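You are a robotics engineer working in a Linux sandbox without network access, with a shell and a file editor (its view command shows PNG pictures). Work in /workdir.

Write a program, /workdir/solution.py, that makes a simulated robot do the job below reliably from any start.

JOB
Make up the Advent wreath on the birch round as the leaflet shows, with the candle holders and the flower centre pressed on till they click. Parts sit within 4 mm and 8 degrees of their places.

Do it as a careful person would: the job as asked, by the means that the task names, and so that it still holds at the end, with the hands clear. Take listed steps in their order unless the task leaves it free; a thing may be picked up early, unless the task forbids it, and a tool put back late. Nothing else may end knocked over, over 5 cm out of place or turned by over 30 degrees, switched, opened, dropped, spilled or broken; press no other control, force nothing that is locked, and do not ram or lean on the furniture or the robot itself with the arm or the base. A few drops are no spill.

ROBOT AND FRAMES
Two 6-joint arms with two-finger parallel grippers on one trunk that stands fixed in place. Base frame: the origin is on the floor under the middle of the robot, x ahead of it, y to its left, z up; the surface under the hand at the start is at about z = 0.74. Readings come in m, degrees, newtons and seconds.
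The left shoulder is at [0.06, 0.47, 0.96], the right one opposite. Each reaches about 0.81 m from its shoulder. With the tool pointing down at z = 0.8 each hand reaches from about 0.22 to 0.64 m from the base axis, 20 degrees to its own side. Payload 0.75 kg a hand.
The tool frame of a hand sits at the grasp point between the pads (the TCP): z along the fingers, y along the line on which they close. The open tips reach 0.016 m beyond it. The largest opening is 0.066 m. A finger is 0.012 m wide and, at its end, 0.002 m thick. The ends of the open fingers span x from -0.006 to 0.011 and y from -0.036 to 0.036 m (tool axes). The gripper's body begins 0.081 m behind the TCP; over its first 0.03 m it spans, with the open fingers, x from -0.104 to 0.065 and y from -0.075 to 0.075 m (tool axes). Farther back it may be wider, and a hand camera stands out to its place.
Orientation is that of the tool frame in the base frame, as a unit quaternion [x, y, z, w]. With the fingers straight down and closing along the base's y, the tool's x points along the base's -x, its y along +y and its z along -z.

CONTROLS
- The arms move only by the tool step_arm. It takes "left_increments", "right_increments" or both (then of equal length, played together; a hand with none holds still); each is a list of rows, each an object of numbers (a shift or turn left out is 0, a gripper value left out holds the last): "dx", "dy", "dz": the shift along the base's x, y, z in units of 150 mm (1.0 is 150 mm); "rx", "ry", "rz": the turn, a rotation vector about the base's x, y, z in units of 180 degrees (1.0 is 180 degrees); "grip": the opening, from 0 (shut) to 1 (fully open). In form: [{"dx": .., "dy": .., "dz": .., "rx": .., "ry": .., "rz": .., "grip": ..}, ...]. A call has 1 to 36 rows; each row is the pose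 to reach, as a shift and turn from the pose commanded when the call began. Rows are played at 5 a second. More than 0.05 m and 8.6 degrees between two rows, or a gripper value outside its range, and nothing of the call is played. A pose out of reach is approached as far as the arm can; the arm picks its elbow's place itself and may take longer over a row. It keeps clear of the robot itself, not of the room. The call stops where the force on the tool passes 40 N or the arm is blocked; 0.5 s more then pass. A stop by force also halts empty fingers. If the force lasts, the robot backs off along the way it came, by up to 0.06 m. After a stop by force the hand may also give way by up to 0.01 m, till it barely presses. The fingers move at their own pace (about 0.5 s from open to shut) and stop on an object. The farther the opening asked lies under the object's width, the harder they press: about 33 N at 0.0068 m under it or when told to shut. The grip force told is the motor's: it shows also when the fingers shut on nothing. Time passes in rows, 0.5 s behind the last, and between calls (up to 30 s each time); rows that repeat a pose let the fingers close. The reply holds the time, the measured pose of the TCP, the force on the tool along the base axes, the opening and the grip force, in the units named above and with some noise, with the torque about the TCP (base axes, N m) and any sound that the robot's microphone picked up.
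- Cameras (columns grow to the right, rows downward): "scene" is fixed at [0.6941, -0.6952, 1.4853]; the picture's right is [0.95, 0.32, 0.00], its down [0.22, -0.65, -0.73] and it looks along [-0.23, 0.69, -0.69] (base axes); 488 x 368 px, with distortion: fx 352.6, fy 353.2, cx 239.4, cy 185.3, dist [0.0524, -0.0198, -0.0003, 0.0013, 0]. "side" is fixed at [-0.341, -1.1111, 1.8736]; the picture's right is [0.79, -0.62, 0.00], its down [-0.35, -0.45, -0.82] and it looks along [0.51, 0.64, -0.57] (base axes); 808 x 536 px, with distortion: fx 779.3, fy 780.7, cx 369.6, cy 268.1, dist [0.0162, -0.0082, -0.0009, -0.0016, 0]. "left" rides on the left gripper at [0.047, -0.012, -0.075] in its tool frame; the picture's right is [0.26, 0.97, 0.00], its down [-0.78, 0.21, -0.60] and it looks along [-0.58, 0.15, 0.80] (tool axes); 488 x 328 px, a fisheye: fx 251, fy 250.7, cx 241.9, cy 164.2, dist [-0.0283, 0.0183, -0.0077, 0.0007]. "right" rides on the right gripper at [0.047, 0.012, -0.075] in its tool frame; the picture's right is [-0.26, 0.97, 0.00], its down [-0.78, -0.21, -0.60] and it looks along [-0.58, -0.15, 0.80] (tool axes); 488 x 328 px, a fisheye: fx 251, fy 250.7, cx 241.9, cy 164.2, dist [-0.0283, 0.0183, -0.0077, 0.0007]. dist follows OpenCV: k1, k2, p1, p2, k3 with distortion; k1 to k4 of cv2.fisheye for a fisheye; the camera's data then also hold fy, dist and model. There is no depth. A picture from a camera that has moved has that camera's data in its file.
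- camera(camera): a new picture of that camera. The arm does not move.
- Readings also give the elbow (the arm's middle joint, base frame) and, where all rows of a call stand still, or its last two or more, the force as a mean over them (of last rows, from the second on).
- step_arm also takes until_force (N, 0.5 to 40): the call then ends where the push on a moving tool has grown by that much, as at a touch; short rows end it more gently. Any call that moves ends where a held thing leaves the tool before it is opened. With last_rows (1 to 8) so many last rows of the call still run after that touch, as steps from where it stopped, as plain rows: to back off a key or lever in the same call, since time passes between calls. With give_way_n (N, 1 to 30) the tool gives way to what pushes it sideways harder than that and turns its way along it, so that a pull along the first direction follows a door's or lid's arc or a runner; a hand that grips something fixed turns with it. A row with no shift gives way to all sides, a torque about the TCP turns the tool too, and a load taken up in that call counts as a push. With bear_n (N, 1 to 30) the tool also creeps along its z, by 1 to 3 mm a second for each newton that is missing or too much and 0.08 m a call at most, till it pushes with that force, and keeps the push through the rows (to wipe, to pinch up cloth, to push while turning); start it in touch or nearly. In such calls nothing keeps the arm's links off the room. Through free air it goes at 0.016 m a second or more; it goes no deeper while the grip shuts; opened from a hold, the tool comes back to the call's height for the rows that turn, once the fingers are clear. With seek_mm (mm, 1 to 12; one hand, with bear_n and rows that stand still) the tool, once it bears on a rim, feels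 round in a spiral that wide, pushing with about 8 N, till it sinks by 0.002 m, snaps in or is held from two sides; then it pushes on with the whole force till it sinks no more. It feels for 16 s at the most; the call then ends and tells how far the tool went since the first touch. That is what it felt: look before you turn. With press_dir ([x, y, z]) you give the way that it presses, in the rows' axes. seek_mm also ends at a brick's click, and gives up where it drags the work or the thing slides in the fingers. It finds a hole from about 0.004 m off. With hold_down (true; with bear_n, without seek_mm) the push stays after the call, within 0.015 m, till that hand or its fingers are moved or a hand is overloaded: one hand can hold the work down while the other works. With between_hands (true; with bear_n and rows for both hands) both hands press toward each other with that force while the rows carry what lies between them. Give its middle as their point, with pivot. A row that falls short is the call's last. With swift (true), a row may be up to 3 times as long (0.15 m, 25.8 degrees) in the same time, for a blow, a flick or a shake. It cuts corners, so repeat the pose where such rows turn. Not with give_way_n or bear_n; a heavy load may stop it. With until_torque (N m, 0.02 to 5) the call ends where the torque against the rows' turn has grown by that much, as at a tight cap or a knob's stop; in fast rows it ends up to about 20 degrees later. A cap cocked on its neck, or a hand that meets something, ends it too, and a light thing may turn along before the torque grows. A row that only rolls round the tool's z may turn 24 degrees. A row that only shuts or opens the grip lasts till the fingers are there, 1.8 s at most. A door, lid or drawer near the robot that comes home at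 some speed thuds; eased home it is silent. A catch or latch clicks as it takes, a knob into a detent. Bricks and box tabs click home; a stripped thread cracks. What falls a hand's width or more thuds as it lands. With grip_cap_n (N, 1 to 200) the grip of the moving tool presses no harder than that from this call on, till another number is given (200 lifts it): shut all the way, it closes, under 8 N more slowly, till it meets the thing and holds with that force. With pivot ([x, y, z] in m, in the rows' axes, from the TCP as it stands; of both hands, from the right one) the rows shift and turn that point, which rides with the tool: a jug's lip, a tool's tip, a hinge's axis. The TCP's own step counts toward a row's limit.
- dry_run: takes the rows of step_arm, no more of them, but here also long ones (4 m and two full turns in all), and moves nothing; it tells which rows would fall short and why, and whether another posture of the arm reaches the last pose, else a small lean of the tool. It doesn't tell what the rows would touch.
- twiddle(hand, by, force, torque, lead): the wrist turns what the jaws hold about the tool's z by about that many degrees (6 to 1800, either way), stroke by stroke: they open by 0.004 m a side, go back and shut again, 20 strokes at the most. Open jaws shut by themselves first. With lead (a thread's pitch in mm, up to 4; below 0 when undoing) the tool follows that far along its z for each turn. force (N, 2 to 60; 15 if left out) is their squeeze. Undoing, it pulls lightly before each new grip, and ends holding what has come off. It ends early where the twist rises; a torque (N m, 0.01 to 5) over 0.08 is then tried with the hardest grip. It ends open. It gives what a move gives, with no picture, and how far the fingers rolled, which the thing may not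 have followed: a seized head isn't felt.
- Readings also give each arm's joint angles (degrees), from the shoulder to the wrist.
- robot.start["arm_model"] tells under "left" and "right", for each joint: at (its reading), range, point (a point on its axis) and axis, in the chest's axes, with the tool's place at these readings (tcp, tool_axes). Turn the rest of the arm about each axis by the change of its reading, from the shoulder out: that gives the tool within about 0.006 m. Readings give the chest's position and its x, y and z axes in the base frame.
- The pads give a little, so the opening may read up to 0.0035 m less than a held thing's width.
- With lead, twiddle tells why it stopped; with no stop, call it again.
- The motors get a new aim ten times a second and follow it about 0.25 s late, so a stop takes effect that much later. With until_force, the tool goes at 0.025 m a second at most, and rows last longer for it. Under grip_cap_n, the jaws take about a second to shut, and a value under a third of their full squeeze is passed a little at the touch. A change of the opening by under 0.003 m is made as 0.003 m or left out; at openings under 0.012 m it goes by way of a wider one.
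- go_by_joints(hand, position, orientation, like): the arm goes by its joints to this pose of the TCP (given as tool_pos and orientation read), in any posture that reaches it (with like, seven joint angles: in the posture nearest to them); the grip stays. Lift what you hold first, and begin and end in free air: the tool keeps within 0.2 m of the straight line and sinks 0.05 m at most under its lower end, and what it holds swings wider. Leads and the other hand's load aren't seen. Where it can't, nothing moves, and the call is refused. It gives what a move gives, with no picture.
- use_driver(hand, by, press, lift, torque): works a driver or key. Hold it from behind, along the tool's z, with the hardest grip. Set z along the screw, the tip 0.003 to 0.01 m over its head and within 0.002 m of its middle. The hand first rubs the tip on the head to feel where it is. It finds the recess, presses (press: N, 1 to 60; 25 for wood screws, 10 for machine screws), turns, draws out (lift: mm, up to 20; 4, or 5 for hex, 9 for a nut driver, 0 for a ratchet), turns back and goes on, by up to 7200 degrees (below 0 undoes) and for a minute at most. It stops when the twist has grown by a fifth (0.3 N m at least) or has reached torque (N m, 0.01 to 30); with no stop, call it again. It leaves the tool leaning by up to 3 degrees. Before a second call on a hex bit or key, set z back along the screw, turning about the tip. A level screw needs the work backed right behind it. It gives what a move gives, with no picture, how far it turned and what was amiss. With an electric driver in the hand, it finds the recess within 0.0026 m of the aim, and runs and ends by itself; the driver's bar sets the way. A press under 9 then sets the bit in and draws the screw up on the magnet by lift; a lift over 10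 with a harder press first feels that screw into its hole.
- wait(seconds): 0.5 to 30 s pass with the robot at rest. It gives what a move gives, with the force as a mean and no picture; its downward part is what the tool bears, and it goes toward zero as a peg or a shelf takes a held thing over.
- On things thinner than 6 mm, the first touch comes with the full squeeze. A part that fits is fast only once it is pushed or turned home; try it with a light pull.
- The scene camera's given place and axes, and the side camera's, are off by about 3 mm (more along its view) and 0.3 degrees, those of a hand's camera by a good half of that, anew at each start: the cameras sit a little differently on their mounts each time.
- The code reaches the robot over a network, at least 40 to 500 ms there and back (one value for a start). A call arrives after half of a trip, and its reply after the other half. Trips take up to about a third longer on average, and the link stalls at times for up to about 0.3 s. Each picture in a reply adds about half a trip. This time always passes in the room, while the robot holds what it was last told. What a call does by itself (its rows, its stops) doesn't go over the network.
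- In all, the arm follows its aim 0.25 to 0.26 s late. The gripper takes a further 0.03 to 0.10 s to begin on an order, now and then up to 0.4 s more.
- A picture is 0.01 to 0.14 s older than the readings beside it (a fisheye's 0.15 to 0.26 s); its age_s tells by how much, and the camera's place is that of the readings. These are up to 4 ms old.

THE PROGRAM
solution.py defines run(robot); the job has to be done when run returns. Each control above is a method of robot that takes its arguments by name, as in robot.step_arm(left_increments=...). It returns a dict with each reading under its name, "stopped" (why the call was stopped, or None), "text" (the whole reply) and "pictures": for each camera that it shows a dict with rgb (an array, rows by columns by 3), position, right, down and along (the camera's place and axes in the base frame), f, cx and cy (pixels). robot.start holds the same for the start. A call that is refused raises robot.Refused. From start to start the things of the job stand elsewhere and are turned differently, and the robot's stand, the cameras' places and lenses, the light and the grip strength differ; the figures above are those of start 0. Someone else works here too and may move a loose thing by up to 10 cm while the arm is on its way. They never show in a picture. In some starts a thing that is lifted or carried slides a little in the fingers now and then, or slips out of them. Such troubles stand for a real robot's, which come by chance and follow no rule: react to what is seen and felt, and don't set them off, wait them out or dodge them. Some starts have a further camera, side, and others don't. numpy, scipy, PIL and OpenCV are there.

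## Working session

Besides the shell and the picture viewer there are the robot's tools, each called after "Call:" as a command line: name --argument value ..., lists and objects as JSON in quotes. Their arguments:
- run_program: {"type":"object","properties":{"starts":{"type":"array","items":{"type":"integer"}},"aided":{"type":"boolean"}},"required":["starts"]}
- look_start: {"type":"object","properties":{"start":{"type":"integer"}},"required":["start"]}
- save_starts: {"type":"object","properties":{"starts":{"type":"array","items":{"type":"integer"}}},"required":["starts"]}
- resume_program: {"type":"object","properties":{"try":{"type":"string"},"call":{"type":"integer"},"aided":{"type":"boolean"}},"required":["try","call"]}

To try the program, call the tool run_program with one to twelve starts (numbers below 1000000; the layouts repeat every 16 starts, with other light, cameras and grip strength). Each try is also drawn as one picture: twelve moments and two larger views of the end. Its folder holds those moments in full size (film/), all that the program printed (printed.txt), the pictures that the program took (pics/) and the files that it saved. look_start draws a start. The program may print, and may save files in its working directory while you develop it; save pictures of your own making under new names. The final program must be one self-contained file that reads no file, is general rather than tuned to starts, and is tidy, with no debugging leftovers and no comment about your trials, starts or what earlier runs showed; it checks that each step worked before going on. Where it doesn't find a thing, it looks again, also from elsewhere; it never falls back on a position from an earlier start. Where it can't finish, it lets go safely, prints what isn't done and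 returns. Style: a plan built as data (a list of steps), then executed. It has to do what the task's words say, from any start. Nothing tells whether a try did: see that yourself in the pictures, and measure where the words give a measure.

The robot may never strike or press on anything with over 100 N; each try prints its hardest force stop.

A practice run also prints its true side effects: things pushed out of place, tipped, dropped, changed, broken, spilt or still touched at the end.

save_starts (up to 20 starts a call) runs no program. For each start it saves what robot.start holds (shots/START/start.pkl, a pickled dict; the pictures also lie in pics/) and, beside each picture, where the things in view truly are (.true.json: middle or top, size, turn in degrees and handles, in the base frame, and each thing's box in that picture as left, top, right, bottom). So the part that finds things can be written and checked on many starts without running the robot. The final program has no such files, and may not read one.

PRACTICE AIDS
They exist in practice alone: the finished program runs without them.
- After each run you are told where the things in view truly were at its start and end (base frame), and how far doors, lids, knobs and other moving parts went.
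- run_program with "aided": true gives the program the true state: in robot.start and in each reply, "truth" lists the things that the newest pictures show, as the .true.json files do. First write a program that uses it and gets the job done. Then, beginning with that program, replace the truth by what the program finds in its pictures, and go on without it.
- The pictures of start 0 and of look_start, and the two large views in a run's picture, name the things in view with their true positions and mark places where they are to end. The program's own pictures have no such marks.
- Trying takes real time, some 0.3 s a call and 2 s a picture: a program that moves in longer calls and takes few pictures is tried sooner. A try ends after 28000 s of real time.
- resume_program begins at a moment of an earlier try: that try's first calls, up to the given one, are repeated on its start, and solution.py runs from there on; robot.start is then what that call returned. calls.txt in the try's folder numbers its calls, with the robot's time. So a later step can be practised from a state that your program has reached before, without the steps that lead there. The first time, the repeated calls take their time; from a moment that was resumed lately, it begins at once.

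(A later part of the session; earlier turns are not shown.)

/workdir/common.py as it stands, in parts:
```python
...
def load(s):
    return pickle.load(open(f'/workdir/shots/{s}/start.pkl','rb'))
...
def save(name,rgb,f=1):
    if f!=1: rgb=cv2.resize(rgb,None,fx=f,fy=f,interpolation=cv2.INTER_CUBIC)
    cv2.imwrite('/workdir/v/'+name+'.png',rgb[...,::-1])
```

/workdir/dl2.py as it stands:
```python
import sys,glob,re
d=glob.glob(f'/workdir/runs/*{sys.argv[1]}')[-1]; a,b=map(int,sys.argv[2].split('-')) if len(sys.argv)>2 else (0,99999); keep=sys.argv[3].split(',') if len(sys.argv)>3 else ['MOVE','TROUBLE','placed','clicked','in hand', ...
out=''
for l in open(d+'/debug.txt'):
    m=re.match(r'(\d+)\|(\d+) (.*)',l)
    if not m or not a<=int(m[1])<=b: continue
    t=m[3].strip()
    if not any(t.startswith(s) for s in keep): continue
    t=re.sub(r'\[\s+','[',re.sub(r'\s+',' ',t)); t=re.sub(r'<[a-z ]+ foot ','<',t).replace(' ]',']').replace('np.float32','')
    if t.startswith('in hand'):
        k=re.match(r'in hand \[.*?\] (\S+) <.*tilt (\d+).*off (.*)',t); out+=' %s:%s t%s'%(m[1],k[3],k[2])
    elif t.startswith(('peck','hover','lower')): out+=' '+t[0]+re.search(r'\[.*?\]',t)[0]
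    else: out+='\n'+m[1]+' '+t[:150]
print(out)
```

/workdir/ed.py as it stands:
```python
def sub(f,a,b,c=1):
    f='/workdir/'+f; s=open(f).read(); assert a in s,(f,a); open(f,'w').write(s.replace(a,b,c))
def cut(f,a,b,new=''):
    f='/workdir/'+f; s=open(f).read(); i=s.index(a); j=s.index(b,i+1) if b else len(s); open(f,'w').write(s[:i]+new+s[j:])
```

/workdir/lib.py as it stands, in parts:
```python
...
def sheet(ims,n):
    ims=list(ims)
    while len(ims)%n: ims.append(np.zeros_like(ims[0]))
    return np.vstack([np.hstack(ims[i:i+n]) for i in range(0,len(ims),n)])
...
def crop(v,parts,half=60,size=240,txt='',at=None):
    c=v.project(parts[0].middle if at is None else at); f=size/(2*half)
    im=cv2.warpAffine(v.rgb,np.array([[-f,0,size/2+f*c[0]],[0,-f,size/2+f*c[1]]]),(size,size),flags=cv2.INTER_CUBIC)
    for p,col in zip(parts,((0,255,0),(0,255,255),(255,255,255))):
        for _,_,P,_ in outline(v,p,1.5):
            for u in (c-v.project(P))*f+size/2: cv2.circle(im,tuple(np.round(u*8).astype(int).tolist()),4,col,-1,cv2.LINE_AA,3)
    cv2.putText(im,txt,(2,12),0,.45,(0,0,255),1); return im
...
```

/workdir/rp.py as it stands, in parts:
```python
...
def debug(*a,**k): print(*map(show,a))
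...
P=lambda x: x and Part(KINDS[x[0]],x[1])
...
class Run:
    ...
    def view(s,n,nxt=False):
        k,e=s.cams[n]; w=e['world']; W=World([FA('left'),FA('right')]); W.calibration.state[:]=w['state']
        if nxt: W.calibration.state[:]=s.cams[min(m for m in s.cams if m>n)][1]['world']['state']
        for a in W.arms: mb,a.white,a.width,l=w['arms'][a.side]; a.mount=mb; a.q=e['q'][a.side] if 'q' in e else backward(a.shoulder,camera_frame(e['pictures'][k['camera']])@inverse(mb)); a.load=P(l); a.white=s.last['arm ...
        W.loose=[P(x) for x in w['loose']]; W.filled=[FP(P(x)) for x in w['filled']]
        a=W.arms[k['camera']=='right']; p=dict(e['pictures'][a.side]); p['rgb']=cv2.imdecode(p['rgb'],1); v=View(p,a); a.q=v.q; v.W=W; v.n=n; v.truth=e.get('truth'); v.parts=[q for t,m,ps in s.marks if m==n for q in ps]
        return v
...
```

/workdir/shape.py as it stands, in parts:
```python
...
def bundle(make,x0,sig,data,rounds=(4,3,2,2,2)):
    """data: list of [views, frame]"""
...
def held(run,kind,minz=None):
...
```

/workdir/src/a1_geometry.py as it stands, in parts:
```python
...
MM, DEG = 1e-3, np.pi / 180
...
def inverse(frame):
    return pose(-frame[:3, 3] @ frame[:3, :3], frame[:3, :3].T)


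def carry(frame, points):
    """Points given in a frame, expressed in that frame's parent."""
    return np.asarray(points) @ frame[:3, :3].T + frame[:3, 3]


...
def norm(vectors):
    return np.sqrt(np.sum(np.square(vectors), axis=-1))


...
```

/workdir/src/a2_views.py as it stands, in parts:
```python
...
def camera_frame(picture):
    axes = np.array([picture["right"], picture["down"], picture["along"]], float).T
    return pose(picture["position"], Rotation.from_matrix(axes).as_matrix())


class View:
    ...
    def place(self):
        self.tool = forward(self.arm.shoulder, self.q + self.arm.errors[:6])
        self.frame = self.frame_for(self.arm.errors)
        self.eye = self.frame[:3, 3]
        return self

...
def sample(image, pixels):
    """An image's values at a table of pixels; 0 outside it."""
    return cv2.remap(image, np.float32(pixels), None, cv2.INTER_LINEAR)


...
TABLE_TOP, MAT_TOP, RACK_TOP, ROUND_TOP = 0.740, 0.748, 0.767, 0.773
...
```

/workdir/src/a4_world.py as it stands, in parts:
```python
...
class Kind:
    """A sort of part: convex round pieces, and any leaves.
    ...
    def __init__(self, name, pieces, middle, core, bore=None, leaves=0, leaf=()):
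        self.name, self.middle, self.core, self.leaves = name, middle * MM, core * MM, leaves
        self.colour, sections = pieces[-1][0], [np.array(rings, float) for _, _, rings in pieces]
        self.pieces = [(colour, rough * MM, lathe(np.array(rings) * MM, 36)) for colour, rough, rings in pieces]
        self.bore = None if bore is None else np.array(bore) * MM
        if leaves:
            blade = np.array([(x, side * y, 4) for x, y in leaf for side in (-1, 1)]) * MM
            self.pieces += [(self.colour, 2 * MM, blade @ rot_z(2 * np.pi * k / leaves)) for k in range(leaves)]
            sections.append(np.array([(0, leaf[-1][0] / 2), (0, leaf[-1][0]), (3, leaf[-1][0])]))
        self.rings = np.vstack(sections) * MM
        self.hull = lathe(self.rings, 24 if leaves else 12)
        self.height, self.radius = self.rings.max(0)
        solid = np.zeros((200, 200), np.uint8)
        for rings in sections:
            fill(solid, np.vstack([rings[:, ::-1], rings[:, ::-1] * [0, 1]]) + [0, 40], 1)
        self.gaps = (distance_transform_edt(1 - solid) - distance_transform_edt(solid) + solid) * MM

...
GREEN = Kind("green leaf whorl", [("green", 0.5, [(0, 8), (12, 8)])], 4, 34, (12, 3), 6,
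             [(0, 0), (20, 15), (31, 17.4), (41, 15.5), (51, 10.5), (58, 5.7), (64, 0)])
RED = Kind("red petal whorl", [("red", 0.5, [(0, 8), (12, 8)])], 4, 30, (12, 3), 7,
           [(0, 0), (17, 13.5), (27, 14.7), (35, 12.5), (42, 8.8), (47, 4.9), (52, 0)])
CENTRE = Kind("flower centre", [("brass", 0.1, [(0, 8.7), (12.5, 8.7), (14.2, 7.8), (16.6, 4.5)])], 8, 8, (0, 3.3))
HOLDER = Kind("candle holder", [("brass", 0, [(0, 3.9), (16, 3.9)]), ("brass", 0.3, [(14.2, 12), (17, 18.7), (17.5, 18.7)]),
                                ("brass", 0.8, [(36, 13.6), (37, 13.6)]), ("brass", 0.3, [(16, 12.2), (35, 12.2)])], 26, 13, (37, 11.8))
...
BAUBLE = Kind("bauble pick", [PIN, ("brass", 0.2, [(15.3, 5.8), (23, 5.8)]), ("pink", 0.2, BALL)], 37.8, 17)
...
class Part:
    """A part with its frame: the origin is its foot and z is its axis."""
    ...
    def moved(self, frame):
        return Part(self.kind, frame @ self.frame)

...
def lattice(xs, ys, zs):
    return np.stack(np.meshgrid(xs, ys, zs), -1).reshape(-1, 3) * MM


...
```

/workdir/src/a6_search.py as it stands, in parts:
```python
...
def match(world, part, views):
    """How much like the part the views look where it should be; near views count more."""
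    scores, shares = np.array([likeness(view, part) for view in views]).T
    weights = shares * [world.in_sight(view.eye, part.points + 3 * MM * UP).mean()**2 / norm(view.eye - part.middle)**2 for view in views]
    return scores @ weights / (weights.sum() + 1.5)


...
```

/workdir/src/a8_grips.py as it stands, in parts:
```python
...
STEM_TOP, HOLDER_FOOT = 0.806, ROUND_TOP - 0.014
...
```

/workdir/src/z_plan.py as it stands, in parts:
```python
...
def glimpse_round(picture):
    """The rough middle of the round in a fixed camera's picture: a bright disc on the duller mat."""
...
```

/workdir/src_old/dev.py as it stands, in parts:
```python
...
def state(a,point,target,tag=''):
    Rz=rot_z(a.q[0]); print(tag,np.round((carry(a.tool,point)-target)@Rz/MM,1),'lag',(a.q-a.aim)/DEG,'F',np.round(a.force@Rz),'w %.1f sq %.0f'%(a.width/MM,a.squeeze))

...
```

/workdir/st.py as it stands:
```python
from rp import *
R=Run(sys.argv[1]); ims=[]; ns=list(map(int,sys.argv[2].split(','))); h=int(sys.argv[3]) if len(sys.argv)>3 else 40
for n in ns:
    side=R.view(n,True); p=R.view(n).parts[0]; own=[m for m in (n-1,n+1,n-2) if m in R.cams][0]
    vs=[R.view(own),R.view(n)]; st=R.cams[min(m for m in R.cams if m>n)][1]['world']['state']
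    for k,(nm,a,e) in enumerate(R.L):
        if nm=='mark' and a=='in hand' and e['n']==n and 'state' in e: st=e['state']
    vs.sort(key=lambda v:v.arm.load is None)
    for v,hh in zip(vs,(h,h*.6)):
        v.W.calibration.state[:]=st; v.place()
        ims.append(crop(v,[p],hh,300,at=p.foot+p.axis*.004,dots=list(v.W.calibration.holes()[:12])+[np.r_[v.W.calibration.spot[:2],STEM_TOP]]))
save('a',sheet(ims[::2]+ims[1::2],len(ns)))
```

```bash
cd /workdir; grep -n "in hand" runs/014_start13/debug.txt | awk -F'|' '{print $1}' | cut -d: -f2 | awk '$1>940 && $1<995' | tr '\n' ' '; python st.py 014_start13 $(grep "in hand" runs/014_start13/debug.txt | cut -d'|' -f1 | awk '$1>955 && $1<995' | tail -5 | paste -sd,) 90
```

```text
945 951 962 966 981 985 
```

View /workdir/v/a.png

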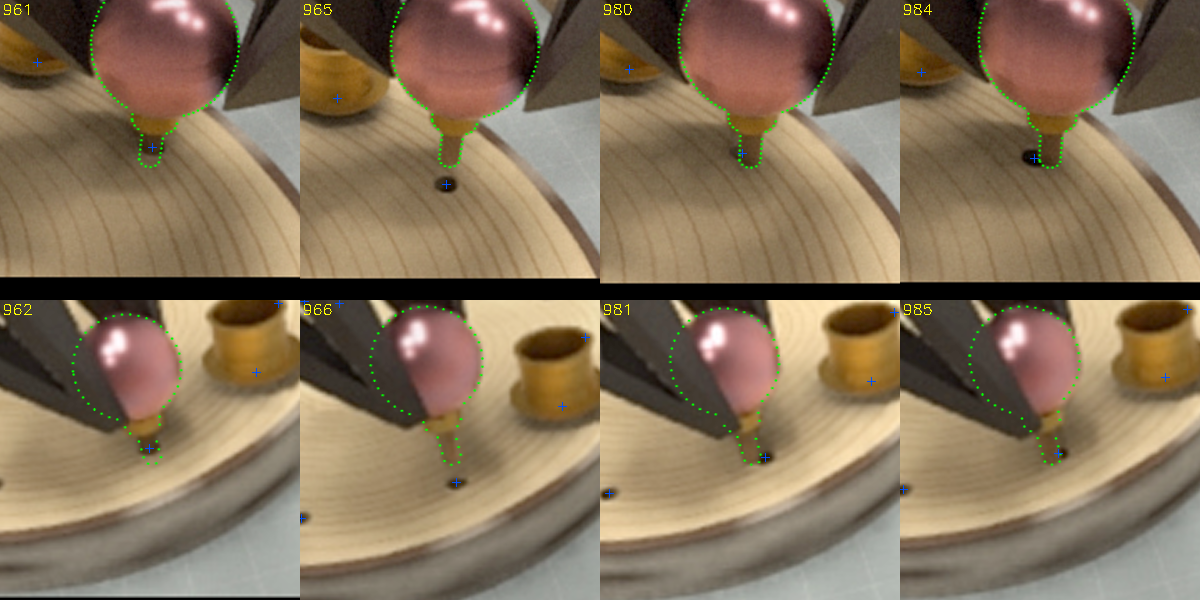

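```bash
cd /workdir; grep -h "in hand" runs/014_start13/debug.txt | awk -F'|' '$1>940 && $1<1130' | sed 's/<bauble pick foot//; s/  */ /g' | cut -c1-140; grep -h "holes" runs/014_start13/debug.txt | awk -F'|' '$1>960 && $1<990' | cut -c1-140; python - <<'E'
import re,glob,numpy as np
np.set_printoptions(precision=1,suppress=True,linewidth=200)
for d in sorted(glob.glob('/workdir/runs/014_start*')):
    prev=None
    for l in open(d+'/debug.txt'):
        if 'MOVE' in l: prev=None; first=True
        m=re.match(r'(\d+)\|\d+ in hand \[(.*?)\] (\S+) <(.*?) foot',l)
        if m:
            c=np.array(m[2].split(),float)
            if first or np.linalg.norm(c[:3])>2.5 or np.linalg.norm(c[3:5])>10: print(d[-2:],m[1],m[4][:6],'first' if first else '',c,m[3])
            first=False
E
```

```text
945|1204 in hand [-0.1 -0. 0.2 0. 0.4 0. ] 1.42 [499.3 -26.6 775.7] tilt 3 az -32> off [0.1 0.1 2.7]
951|1209 in hand [ 0.1 0.1 -0.3 0. -1.3 -0. ] 1.40 [498.4 -26.2 783.1] tilt 0 az -167> off [-0.8 0.4 10.1]
962|1220 in hand [-0.1 -0.1 0.3 0.2 0.8 -0.1] 1.39 [499.5 -26.3 767.9] tilt 2 az 124> off [ 0.2 0.3 -5.1]
966|1223 in hand [-0. 0.1 -0.1 -0.2 -0.7 0.1] 1.39 [500. -26.3 782.8] tilt 1 az 158> off [ 0.9 -0.1 9.8]
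981|1239 in hand [ 0.3 -0.2 -5.2 3.2 -1.6 -1.8] 1.74 [495.3 -27.1 773.7] tilt 5 az 104> off [-3.9 -0.9 0.7]
985|1242 in hand [ 0. 0.1 -0.1 0.2 0.8 0.1] 1.85 [497.3 -30. 773.7] tilt 6 az 102> off [-2.1 -3.6 0.7]
1014|1324 in hand [ 0.1 -0. -0.2 -0.3 0.1 0.3] 1.37 [497.7 -25.4 783.1] tilt 1 az -60> off [-0.8 1. 10.1]
1025|1335 in hand [-0. -0. 0.2 0.4 0.8 -0.2] 1.35 [497.9 -26.1 766.8] tilt 1 az -22> off [-0.8 0.2 -6.2]
1031|1341 in hand [ 0.1 0. -0.3 -0.4 -1.6 0.2] 1.36 [497.2 -25.9 784.1] tilt 1 az 175> off [-0.4 -0.5 11.1]
1050|1360 in hand [-0.1 0. 0.3 -0.2 0.3 0.2] 1.37 [496. -24. 768.1] tilt 3 az 151> off [-0.4 0.6 -4.9]
1056|1366 in hand [-0. -0. -0.1 0.3 -1. -0.2] 1.34 [496.5 -26.7 785.1] tilt 2 az 167> off [ 1.8 -3. 12.1]
1071|1381 in hand [ 1.8 -0.8 -5.8 -1.2 -7.2 0.6] 1.67 [495.2 -23.5 772.2] tilt 11 az 158> off [ 0.3 0. -0.8]
1077|1387 in hand [ 0.9 -0.3 -2.5 -0.8 -12.2 0.2] 1.50 [498.6 -24.9 787.9] tilt 12 az 156> off [ 4.3 -1.3 14.9]
1105|1452 in hand [ 0.7 0.1 0.6 -0.1 -0.6 0.2] 1.43 [493.8 -22.9 783.6] tilt 1 az -141> off [-0.2 1.1 10.6]
1116|1463 in hand [ 0.2 -0.2 -0.4 0.3 0.3 0. ] 1.45 [493.1 -23.5 771.1] tilt 1 az -100> off [-0.7 0.2 -1.9]
1121|1468 in hand [-0. 0.1 -0. -0.1 -0.2 0.3] 1.36 [493.3 -23.9 784.3] tilt 2 az -71> off [ 0.8 0.2 11.3]
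962|1220 holes [[10, 11], [7, 6, 5, 0]] 0.15 [464.3  70.2   4.9]
966|1223 holes [[8, 11, 10], [7, 6, 8, 5, 0]] 0.12 [464.1  70.7   4.8]
981|1239 holes [[11, 10], [7, 6, 5, 0]] 0.11 [464.2  70.7   4.9]
985|1242 holes [[10, 11], [7, 6, 5, 0]] 0.14 [464.3  70.5   4.9]
13 106 candle first [-0.7  0.2  0.2  0.1 -2.2 -0. ] 0.71
13 279 candle first [-1.1  0.1 -0.5 -0.3 -0.9 -0. ] 0.53
13 424 green  first [ 0.4 -0.7 -0.7  0.5  1.3  0.7] 0.82
13 672 flower first [ 0.9 -0.6 -0.1  0.2  1.4 -0.1] 0.75
13 834 bauble first [ 0.1 -0.1 -0.1  0.3 -0.2 -0.3] 1.40
13 981 bauble  [ 0.3 -0.2 -5.2  3.2 -1.6 -1.8] 1.74
13 1014 bauble first [ 0.1 -0.  -0.2 -0.3  0.1  0.3] 1.37
13 1071 bauble  [ 1.8 -0.8 -5.8 -1.2 -7.2  0.6] 1.67
13 1077 bauble  [  0.9  -0.3  -2.5  -0.8 -12.2   0.2] 1.50
13 1105 bauble first [ 0.7  0.1  0.6 -0.1 -0.6  0.2] 1.43
13 1273 bauble  [-1.7 -1.9 -1.5 -2.4  0.1  1.8] 1.47
13 1280 bauble  [ 1.9  1.7  1.5  2.6 -1.4 -1.7] 1.44
13 1305 pine c first [-0.5 -0.1 -0.6  0.5 -2.1 -0.3] 0.98
13 1435 pine c  [-0.1  1.  -3.3  0.8 -1.  -0.3] 0.95
13 1460 pine c first [-0.5 -0.1  0.8  0.1  0.4 -0.1] 0.87
13 1526 pine c first [-0.1 -0.2 -0.6 -0.5 -0.1  0.3] 0.99
14 101 candle first [ 0.1 -0.3 -0.4 -0.3 -2.3  0.1] 0.72
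14 264 candle first [-0.8 -0.4  0.3 -1.1 -0.3  0.3] 0.66
14 416 green  first [ 0.8  0.9 -0.3  0.3  1.   0.3] 0.81
14 659 flower first [ 0.2  1.1  1.7  0.3  0.  -0.3] 0.77
14 903 bauble first [ 0.8 -0.6 -0.5  0.2  0.4 -0.2] 1.48
14 946 bauble  [-3.2 -0.5 -2.6 -1.3  1.   0.9] 1.67
14 950 bauble  [ 3.   0.5  2.9  1.4 -0.9 -1. ] 1.49
14 964 bauble  [  0.2   0.   -0.4  -1.2 -49.1  -0.1] 1.83
14 992 bauble first [ 0.2 -0.5 -0.  -0.8 -0.3  0.5] 1.41
14 1186 pine c first [-0.  -0.5 -0.3 -1.1  0.5  0.7] 1.00
30 102 candle first [ 0.6  0.2  0.1  0.2 -3.6 -0.2] 0.73
30 275 candle first [-0.1  0.2  0.3 -0.1 -0.3  0. ] 0.61
30 461 green  first [ 0.   1.3 -0.4  4.1  0.6  5.2] 0.83
30 720 flower first [ 0.1  1.6  1.5  0.3 -0.5 -0.2] 0.81
30 935 bauble first [ 0.3  0.2  0.3 -0.2  0.2  0. ] 1.41
30 944 bauble  [-2.5 -2.2 -0.7 -2.3  2.1  1.8] 1.35
30 950 bauble  [ 2.6  2.   0.5  2.1 -2.8 -1.7] 1.45
30 978 bauble  [-2.3 -1.9 -0.6 -1.8  0.8  1.3] 1.40
30 985 bauble  [ 2.4  1.8  0.3  1.6 -1.3 -1.3] 1.45
30 1100 pine c first [-0.4 -0.  -0.5  0.3  2.  -0.3] 1.01
30 1187 pine c  [ 1.3  0.  -2.8 -0.  -5.3  0. ] 1.11
```

```bash
cd /workdir; cat > t60.py <<'E'
from shape import *
ims=[]
for run,n in (('014_start14',946),('014_start30',944),('014_start13',1273),('014_start13',1071),('014_start13',1056)):
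    R=Run(run); e=[e for nm,a,e in R.L if nm=='mark' and a=='in hand' and e['n']==n][0]; p=P(e['parts'][0])
    vs=[R.view(n-1),R.view(n)]
    for v in vs: v.W.calibration.state[:]=e['state']; v.place()
    g=vs[0].arm.load.moved(vs[0].tool)
    for v,h in zip(vs,(75,45)): ims.append(crop(v,[p,g],h,320,at=g.foot+g.axis*.028))
save('a',sheet(ims[::2]+ims[1::2],5))
E
python t60.py
```

```text
(no output)
```

View /workdir/v/a.png

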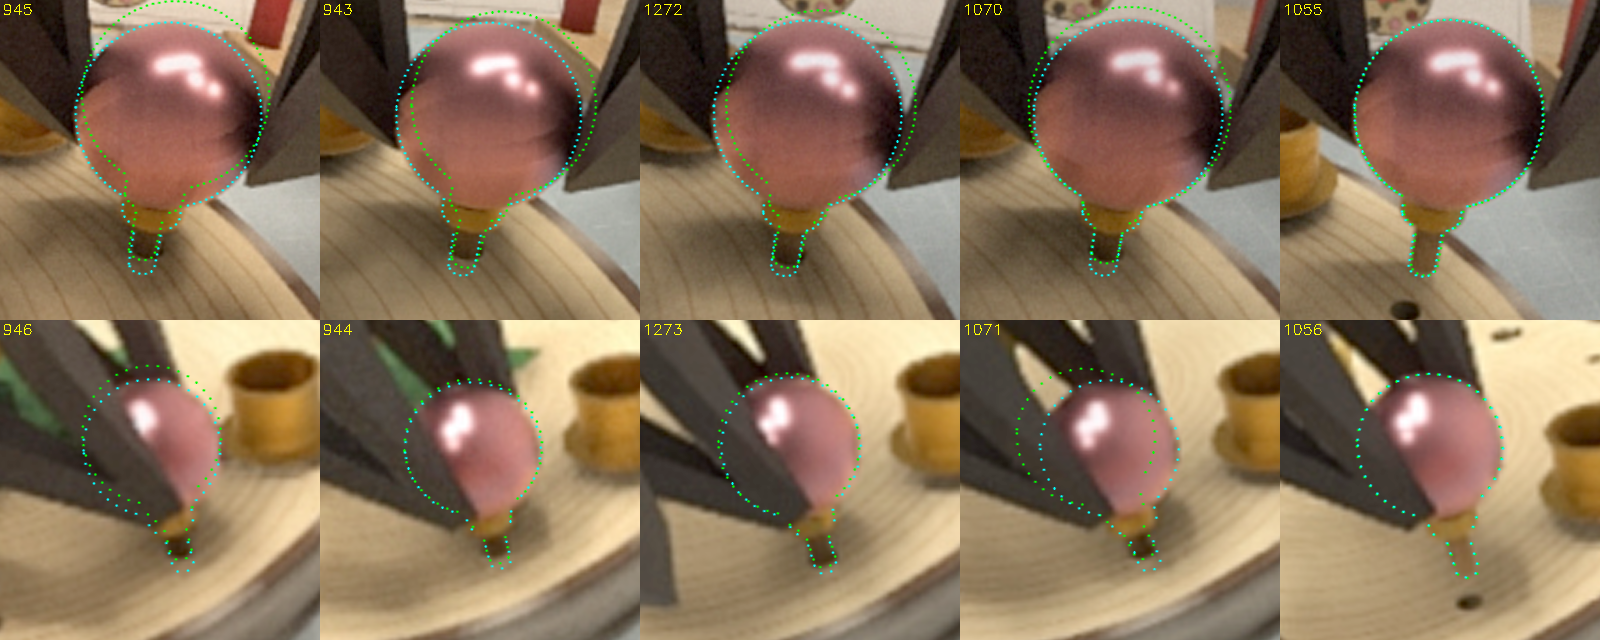

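```bash
cd /workdir; cat > t61.py <<'E'
from shape import *
runs=['014_start13','014_start14','014_start30']
G=sum((held(r,GREEN,.811) for r in runs),[]); F=sum((held(r,CENTRE,.811) for r in runs),[]); print(len(G),len(F))
ims=[]
for k,D,hs in ((GREEN,G,(50,30)),(CENTRE,F,(45,28))):
    for vs,f in D[::len(D)//4][:4:2]+[D[-1]]:
        for v,h in zip(vs,hs): ims.append(crop(v,[Part(k,f)],h,270,at=carry(f,[0,0,.003]),dots=[np.r_[v.W.calibration.spot[:2],STEM_TOP]]))
save('a',sheet(ims,6))
E
python t61.py
```

```text
30 29
```

View /workdir/v/a.png

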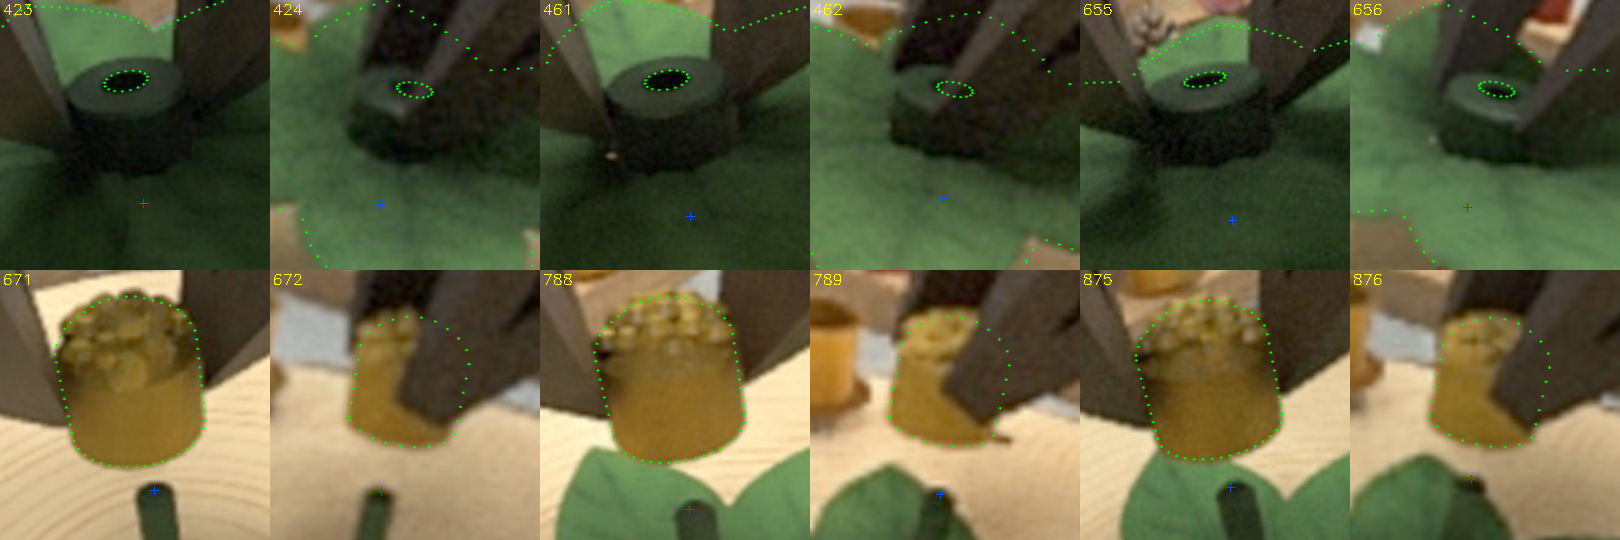

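```bash
cd /workdir; python - <<'E'
import sys; sys.path.insert(0,'/workdir')
from ed import *
sub('src/a4_world.py','blade = np.array([(x, side * y, 4) for x, y in leaf for side in (-1, 1)]) * MM','blade = np.array([(x, side * y, z) for x, y, z in leaf for side in (-1, 1)]) * MM')
sub('src/a4_world.py','[(0, 0), (20, 15), (31, 17.4), (41, 15.5), (51, 10.5), (58, 5.7), (64, 0)]','[(0, 0, 4), (20, 15, 4), (31, 17.4, 4), (41, 15.5, 4), (51, 10.5, 4), (58, 5.7, 4), (64, 0, 4)]')
sub('src/a4_world.py','[(0, 0), (17, 13.5), (27, 14.7), (35, 12.5), (42, 8.8), (47, 4.9), (52, 0)]','[(0, 0, 4), (17, 13.5, 4), (27, 14.7, 4), (35, 12.5, 4), (42, 8.8, 4), (47, 4.9, 4), (52, 0, 4)]')
E
cat > t62.py <<'E'
from shape import *
runs=['014_start13','014_start14','014_start30']
w=sys.argv[1]
if w=='G':
    D=sum((held(r,GREEN,.808) for r in runs),[])
    def make(x):
        return Kind("green leaf whorl", [("green", 0.5, [(0, 8), (12, 8)])], 4, 34, (12, x[12]), 6,[(0,0,x[0]),(20,x[6],x[0]),(31,x[7],x[1]),(41,x[8],x[2]),(51,x[9],x[3]),(58,x[10],x[4]),(x[11],0,x[5])])
    x=bundle(make,[4]*6+[15,17.4,15.5,10.5,5.7,64,3],[2]*6+[1]*6+[.5],D)
if w=='H':
    D=sum((held(r,HOLDER,.778) for r in runs),[])[::2]
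    def make(x):
        foot,rp,hf,rf,rc,rl,hl,rb,hb=x
        return Kind("candle holder", [("brass",0, [(foot, rp), (16, rp)]), ("brass",.3, [(14.2,12),(hf, rf), (hf+.5, rf)]),("brass",.8, [(hl-1, rl), (hl, rl)]), ("brass",.3, [(16, rc), (35, rc)])], 26, 13, (hb, rb))
    x=bundle(make,[0,3.9,17,18.7,12.2,13.6,37,11.8,37],[.03,.5,1,.5,1,.1,.3,1,1],D)
if w=='F':
    D=sum((held(r,CENTRE,.81) for r in runs),[])
    make=lambda x:Kind("flower centre", [("brass", 0.1, [(0, x[0]), (12.5, x[1]), (14.2, x[2]), (x[3], 4.5)])], 8, 8, (0, 3.3))
    x=bundle(make,[8.7,8.7,7.8,16.6],[.5,.5,1,1],D)
if w=='B':
    D=sum((held(r,BAUBLE,.778) for r in runs),[])[::2]
    make=lambda x:Kind("bauble pick", [("pin",0,[(0,x[0]-.2),(.5,x[0]),(16,x[0])]), ("brass", 0.2, [(x[1], x[2]), (23, x[2])]), ("pink", 0.2, [(x[3] - x[4] * np.cos(a), x[4] * np.sin(a)) for a in np.linspace(0, np.pi, 19)])], 37.8, 17)
    x=bundle(make,[2.8,15.3,5.8,37.8,16.7],[.5,1,.5,1,.5],D)
print(len(D))
E
(python t62.py G | tail -3; python t62.py F | tail -3) & (python t62.py H | tail -3; python t62.py B | tail -3) > /tmp/o2; wait; cat /tmp/o2
```

```text
[3.91, 4.02, 4.74, 5.22, 5.63, 5.95, 14.97, 17.15, 15.82, 10.83, 5.77, 64.38, 2.89] res 0.626
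sd [1.96, 0.18, 0.13, 0.14, 0.15, 0.24, 0.99, 0.17, 0.13, 0.14, 0.17, 0.34, 0.04]
30
[8.74, 8.86, 8.7, 17.4] res 0.255
sd [0.04, 0.2, 0.28, 0.08]
29
[0.03, 3.74, 16.57, 18.69, 12.61, 13.76, 36.42, 12.22, 35.96] res 0.457
sd [0.03, 0.05, 0.12, 0.05, 0.38, 0.09, 0.14, 0.07, 0.11]
26
[2.75, 14.75, 6.06, 37.01, 16.76] res 0.344
sd [0.02, 0.17, 0.08, 0.1, 0.02]
22
```

```bash
cd /workdir; python - <<'E'
import re,glob,numpy as np
for d in sorted(glob.glob('/workdir/runs/014_start*')):
    prev=None; out=d[-2:]+': '
    for l in open(d+'/debug.txt'):
        if 'MOVE' in l: out+=' |'+l.split('MOVE')[1][:7]
        m=re.match(r'(\d+)\|\d+ holes .* \[(.*?)\]$',l)
        if m:
            c=np.array(m[2].split(),float)
            if prev is None or np.linalg.norm(c-prev)>2: out+=' %s:(%.0f %.0f %.0f)'%(m[1],*c); prev=c
    print(out)
E
python dl2.py 014_start13 60-90 drag,stem,close_in | cut -c1-100; python - <<'E'
import pickle
L=pickle.load(open('/workdir/runs/014_start29/log.pkl','rb'))
import sys; sys.path.insert(0,'/workdir')
from rp import *
ims=[cv2.imdecode(list(e['pictures'].values())[0]['rgb'],1) for n,k,e in L if n=='camera' and k['camera']=='right']
save('a',sheet(ims,3))
E
```

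```text
13:  71:(562 29 0) 85:(483 56 5) | candle 106:(481 56 5) 143:(479 59 5) 161:(478 60 5) 197:(476 62 5) 212:(475 64 6) 216:(473 65 6) | candle 294:(473 67 6) 331:(472 69 5) 374:(470 70 5) | green  | flower 672:(467 69 5) | bauble 834:(465 68 5) 907:(465 70 5) | bauble 1031:(463 72 5) 1056:(461 74 4) | bauble 1153:(459 73 4) 1177:(457 73 3) | pine c 1328:(455 73 2) | pine c | pine c
14:  71:(561 30 -0) 83:(483 55 -0) | candle 150:(481 57 0) 181:(480 58 0) 237:(478 60 0) | candle 281:(475 62 -0) 294:(472 63 -0) | green  477:(470 61 -0) | flower 710:(468 60 -0) 729:(467 58 -0) | bauble 933:(465 57 0) | bauble 1038:(464 60 0) 1137:(462 61 -0) | pine c
29: 
30:  70:(561 29 -0) 84:(481 56 1) | candle 147:(480 58 2) 250:(478 61 2) | candle 275:(476 61 2) 306:(474 62 2) 356:(471 65 1) 437:(469 65 1) | green  596:(467 63 1) | flower 731:(464 61 2) 749:(462 59 2) 833:(461 58 1) 905:(459 55 1) | bauble | bauble 1056:(457 56 1) | pine c 1111:(456 58 1) 1207:(452 59 2) 1257:(450 59 3) 1275:(448 60 4)

76 close_in [0.3 0.1 0.7] [0.2 0.2 0.2]
77 stem 5.70
77 drag [-79.5 27.9 0.] [1.6 -1.1 0.6]
78 drag [-56.7 16.6 -0.1] [12.1 -8.9 1.6]
79 drag [-28.7 8.2 -0.] [11. -8.6 -0.2]
80 drag [0.4 -0.1 -0.3] [9.1 -7.5 -0.1]
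```

View /workdir/v/a.png

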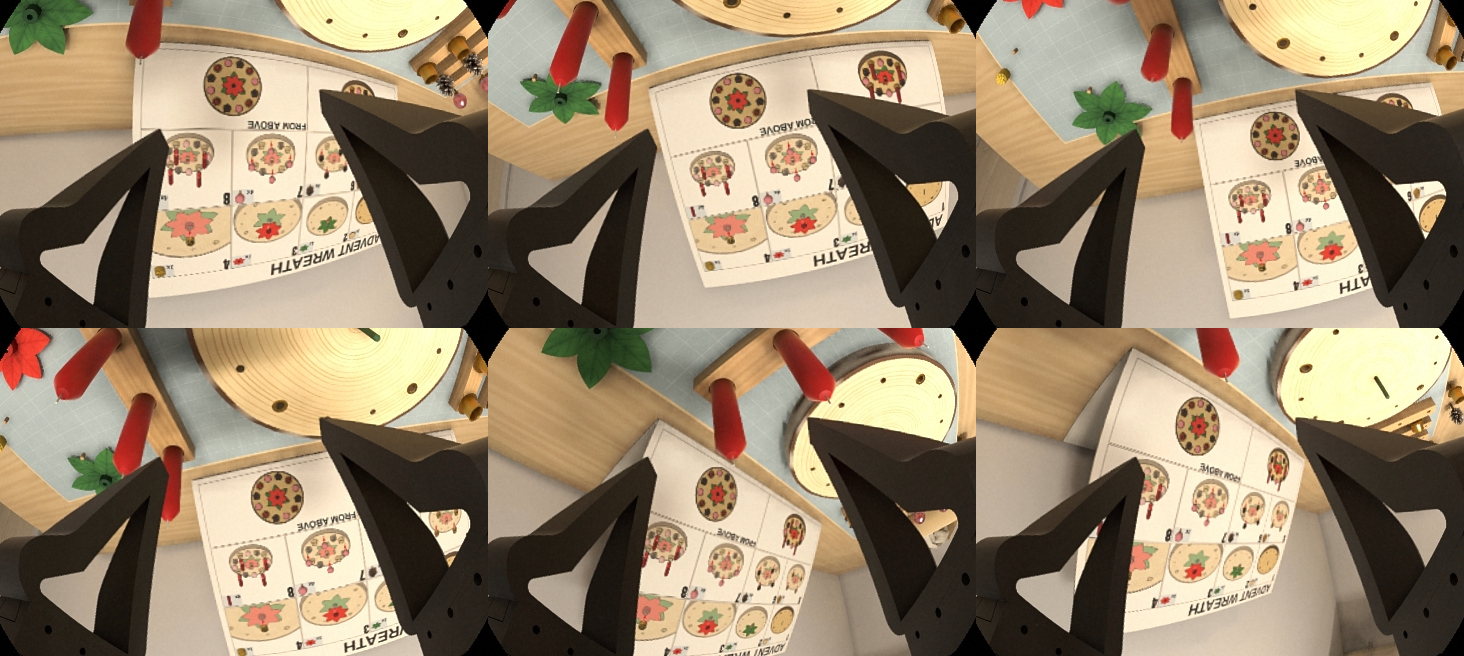

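Call:
save_starts --starts '[29,101,202,303,404,505,606,707,808,909,1010,1111,1212,1313,1414,1515,1616,1717,1818,1919]'

```text
shots/29: start.pkl, pics/000_scene.true.json, pics/000_right.true.json, pics/000_left.true.json, pics/000_side.true.json
shots/101: start.pkl, pics/000_scene.true.json, pics/000_right.true.json, pics/000_left.true.json, pics/000_side.true.json
shots/202: start.pkl, pics/000_scene.true.json, pics/000_right.true.json, pics/000_left.true.json, pics/000_side.true.json
shots/303: start.pkl, pics/000_scene.true.json, pics/000_right.true.json, pics/000_left.true.json, pics/000_side.true.json
shots/404: start.pkl, pics/000_scene.true.json, pics/000_right.true.json, pics/000_left.true.json, pics/000_side.true.json
shots/505: start.pkl, pics/000_scene.true.json, pics/000_right.true.json, pics/000_left.true.json, pics/000_side.true.json
shots/606: start.pkl, pics/000_scene.true.json, pics/000_right.true.json, pics/000_left.true.json, pics/000_side.true.json
shots/707: start.pkl, pics/000_scene.true.json, pics/000_right.true.json, pics/000_left.true.json, pics/000_side.true.json
shots/808: start.pkl, pics/000_scene.true.json, pics/000_right.true.json, pics/000_left.true.json, pics/000_side.true.json
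shots/909: start.pkl, pics/000_scene.true.json, pics/000_right.true.json, pics/000_left.true.json, pics/000_side.true.json
shots/1010: start.pkl, pics/000_scene.true.json, pics/000_right.true.json, pics/000_left.true.json, pics/000_side.true.json
shots/1111: start.pkl, pics/000_scene.true.json, pics/000_right.true.json, pics/000_left.true.json, pics/000_side.true.json
shots/1212: start.pkl, pics/000_scene.true.json, pics/000_right.true.json, pics/000_left.true.json, pics/000_side.true.json
shots/1313: start.pkl, pics/000_scene.true.json, pics/000_right.true.json, pics/000_left.true.json, pics/000_side.true.json
shots/1414: start.pkl, pics/000_scene.true.json, pics/000_right.true.json, pics/000_left.true.json, pics/000_side.true.json
shots/1515: start.pkl, pics/000_scene.true.json, pics/000_right.true.json, pics/000_left.true.json, pics/000_side.true.json
shots/1616: start.pkl, pics/000_scene.true.json, pics/000_right.true.json, pics/000_left.true.json, pics/000_side.true.json
shots/1717: start.pkl, pics/000_scene.true.json, pics/000_right.true.json, pics/000_left.true.json, pics/000_side.true.json
shots/1818: start.pkl, pics/000_scene.true.json, pics/000_right.true.json, pics/000_left.true.json, pics/000_side.true.json
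shots/1919: start.pkl, pics/000_scene.true.json, pics/000_right.true.json, pics/000_left.true.json, pics/000_side.true.json
```

```bash
cd /workdir; ls shots | tr '\n' ' '; cat > t63.py <<'E'
from rp import *
import os
YC=lambda s:.03 if s%16 in (2,6,12,13,14) else .08
ims=[]
for s in sorted(map(int,os.listdir('shots'))):
    st=pickle.load(open(f'shots/{s}/start.pkl','rb')); pic=st['pictures']['scene']
    m=glimpse_round(pic); e=norm(m[:2]-[.56,YC(s)])/MM
    print('%d:%.0f'%(s,e),end=' ')
    grid = lattice(range(200, 900, 5), range(-500, 500, 5), [ROUND_TOP / MM]).reshape(200, -1, 3)
    local = carry(inverse(camera_frame(pic)), grid); px = np.array([pic["cx"], pic["cy"]]) + pic["f"] * local[..., :2] / local[..., 2:]
    if s>=29: ims.append(sample(pic['rgb'],px))
save('a',sheet(ims[:20],10))
E
python t63.py
```

```text
0 1 10 101 1010 11 1111 12 1212 13 1313 14 1414 15 1515 1616 1717 1818 1919 2 202 29 3 303 4 404 5 505 6 606 7 707 8 808 9 909 0:11 1:5 2:10 3:5 4:11 5:276 6:7 7:371 8:7 9:15 10:15 11:5 12:7 13:10 14:11 15:5 29:11 101:7 202:10 303:11 404:361 505:0 606:21 707:10 808:18 909:596 1010:372 1111:386 1212:5 1313:11 1414:11 1515:5 1616:11 1717:273 1818:5 1919:16 
```

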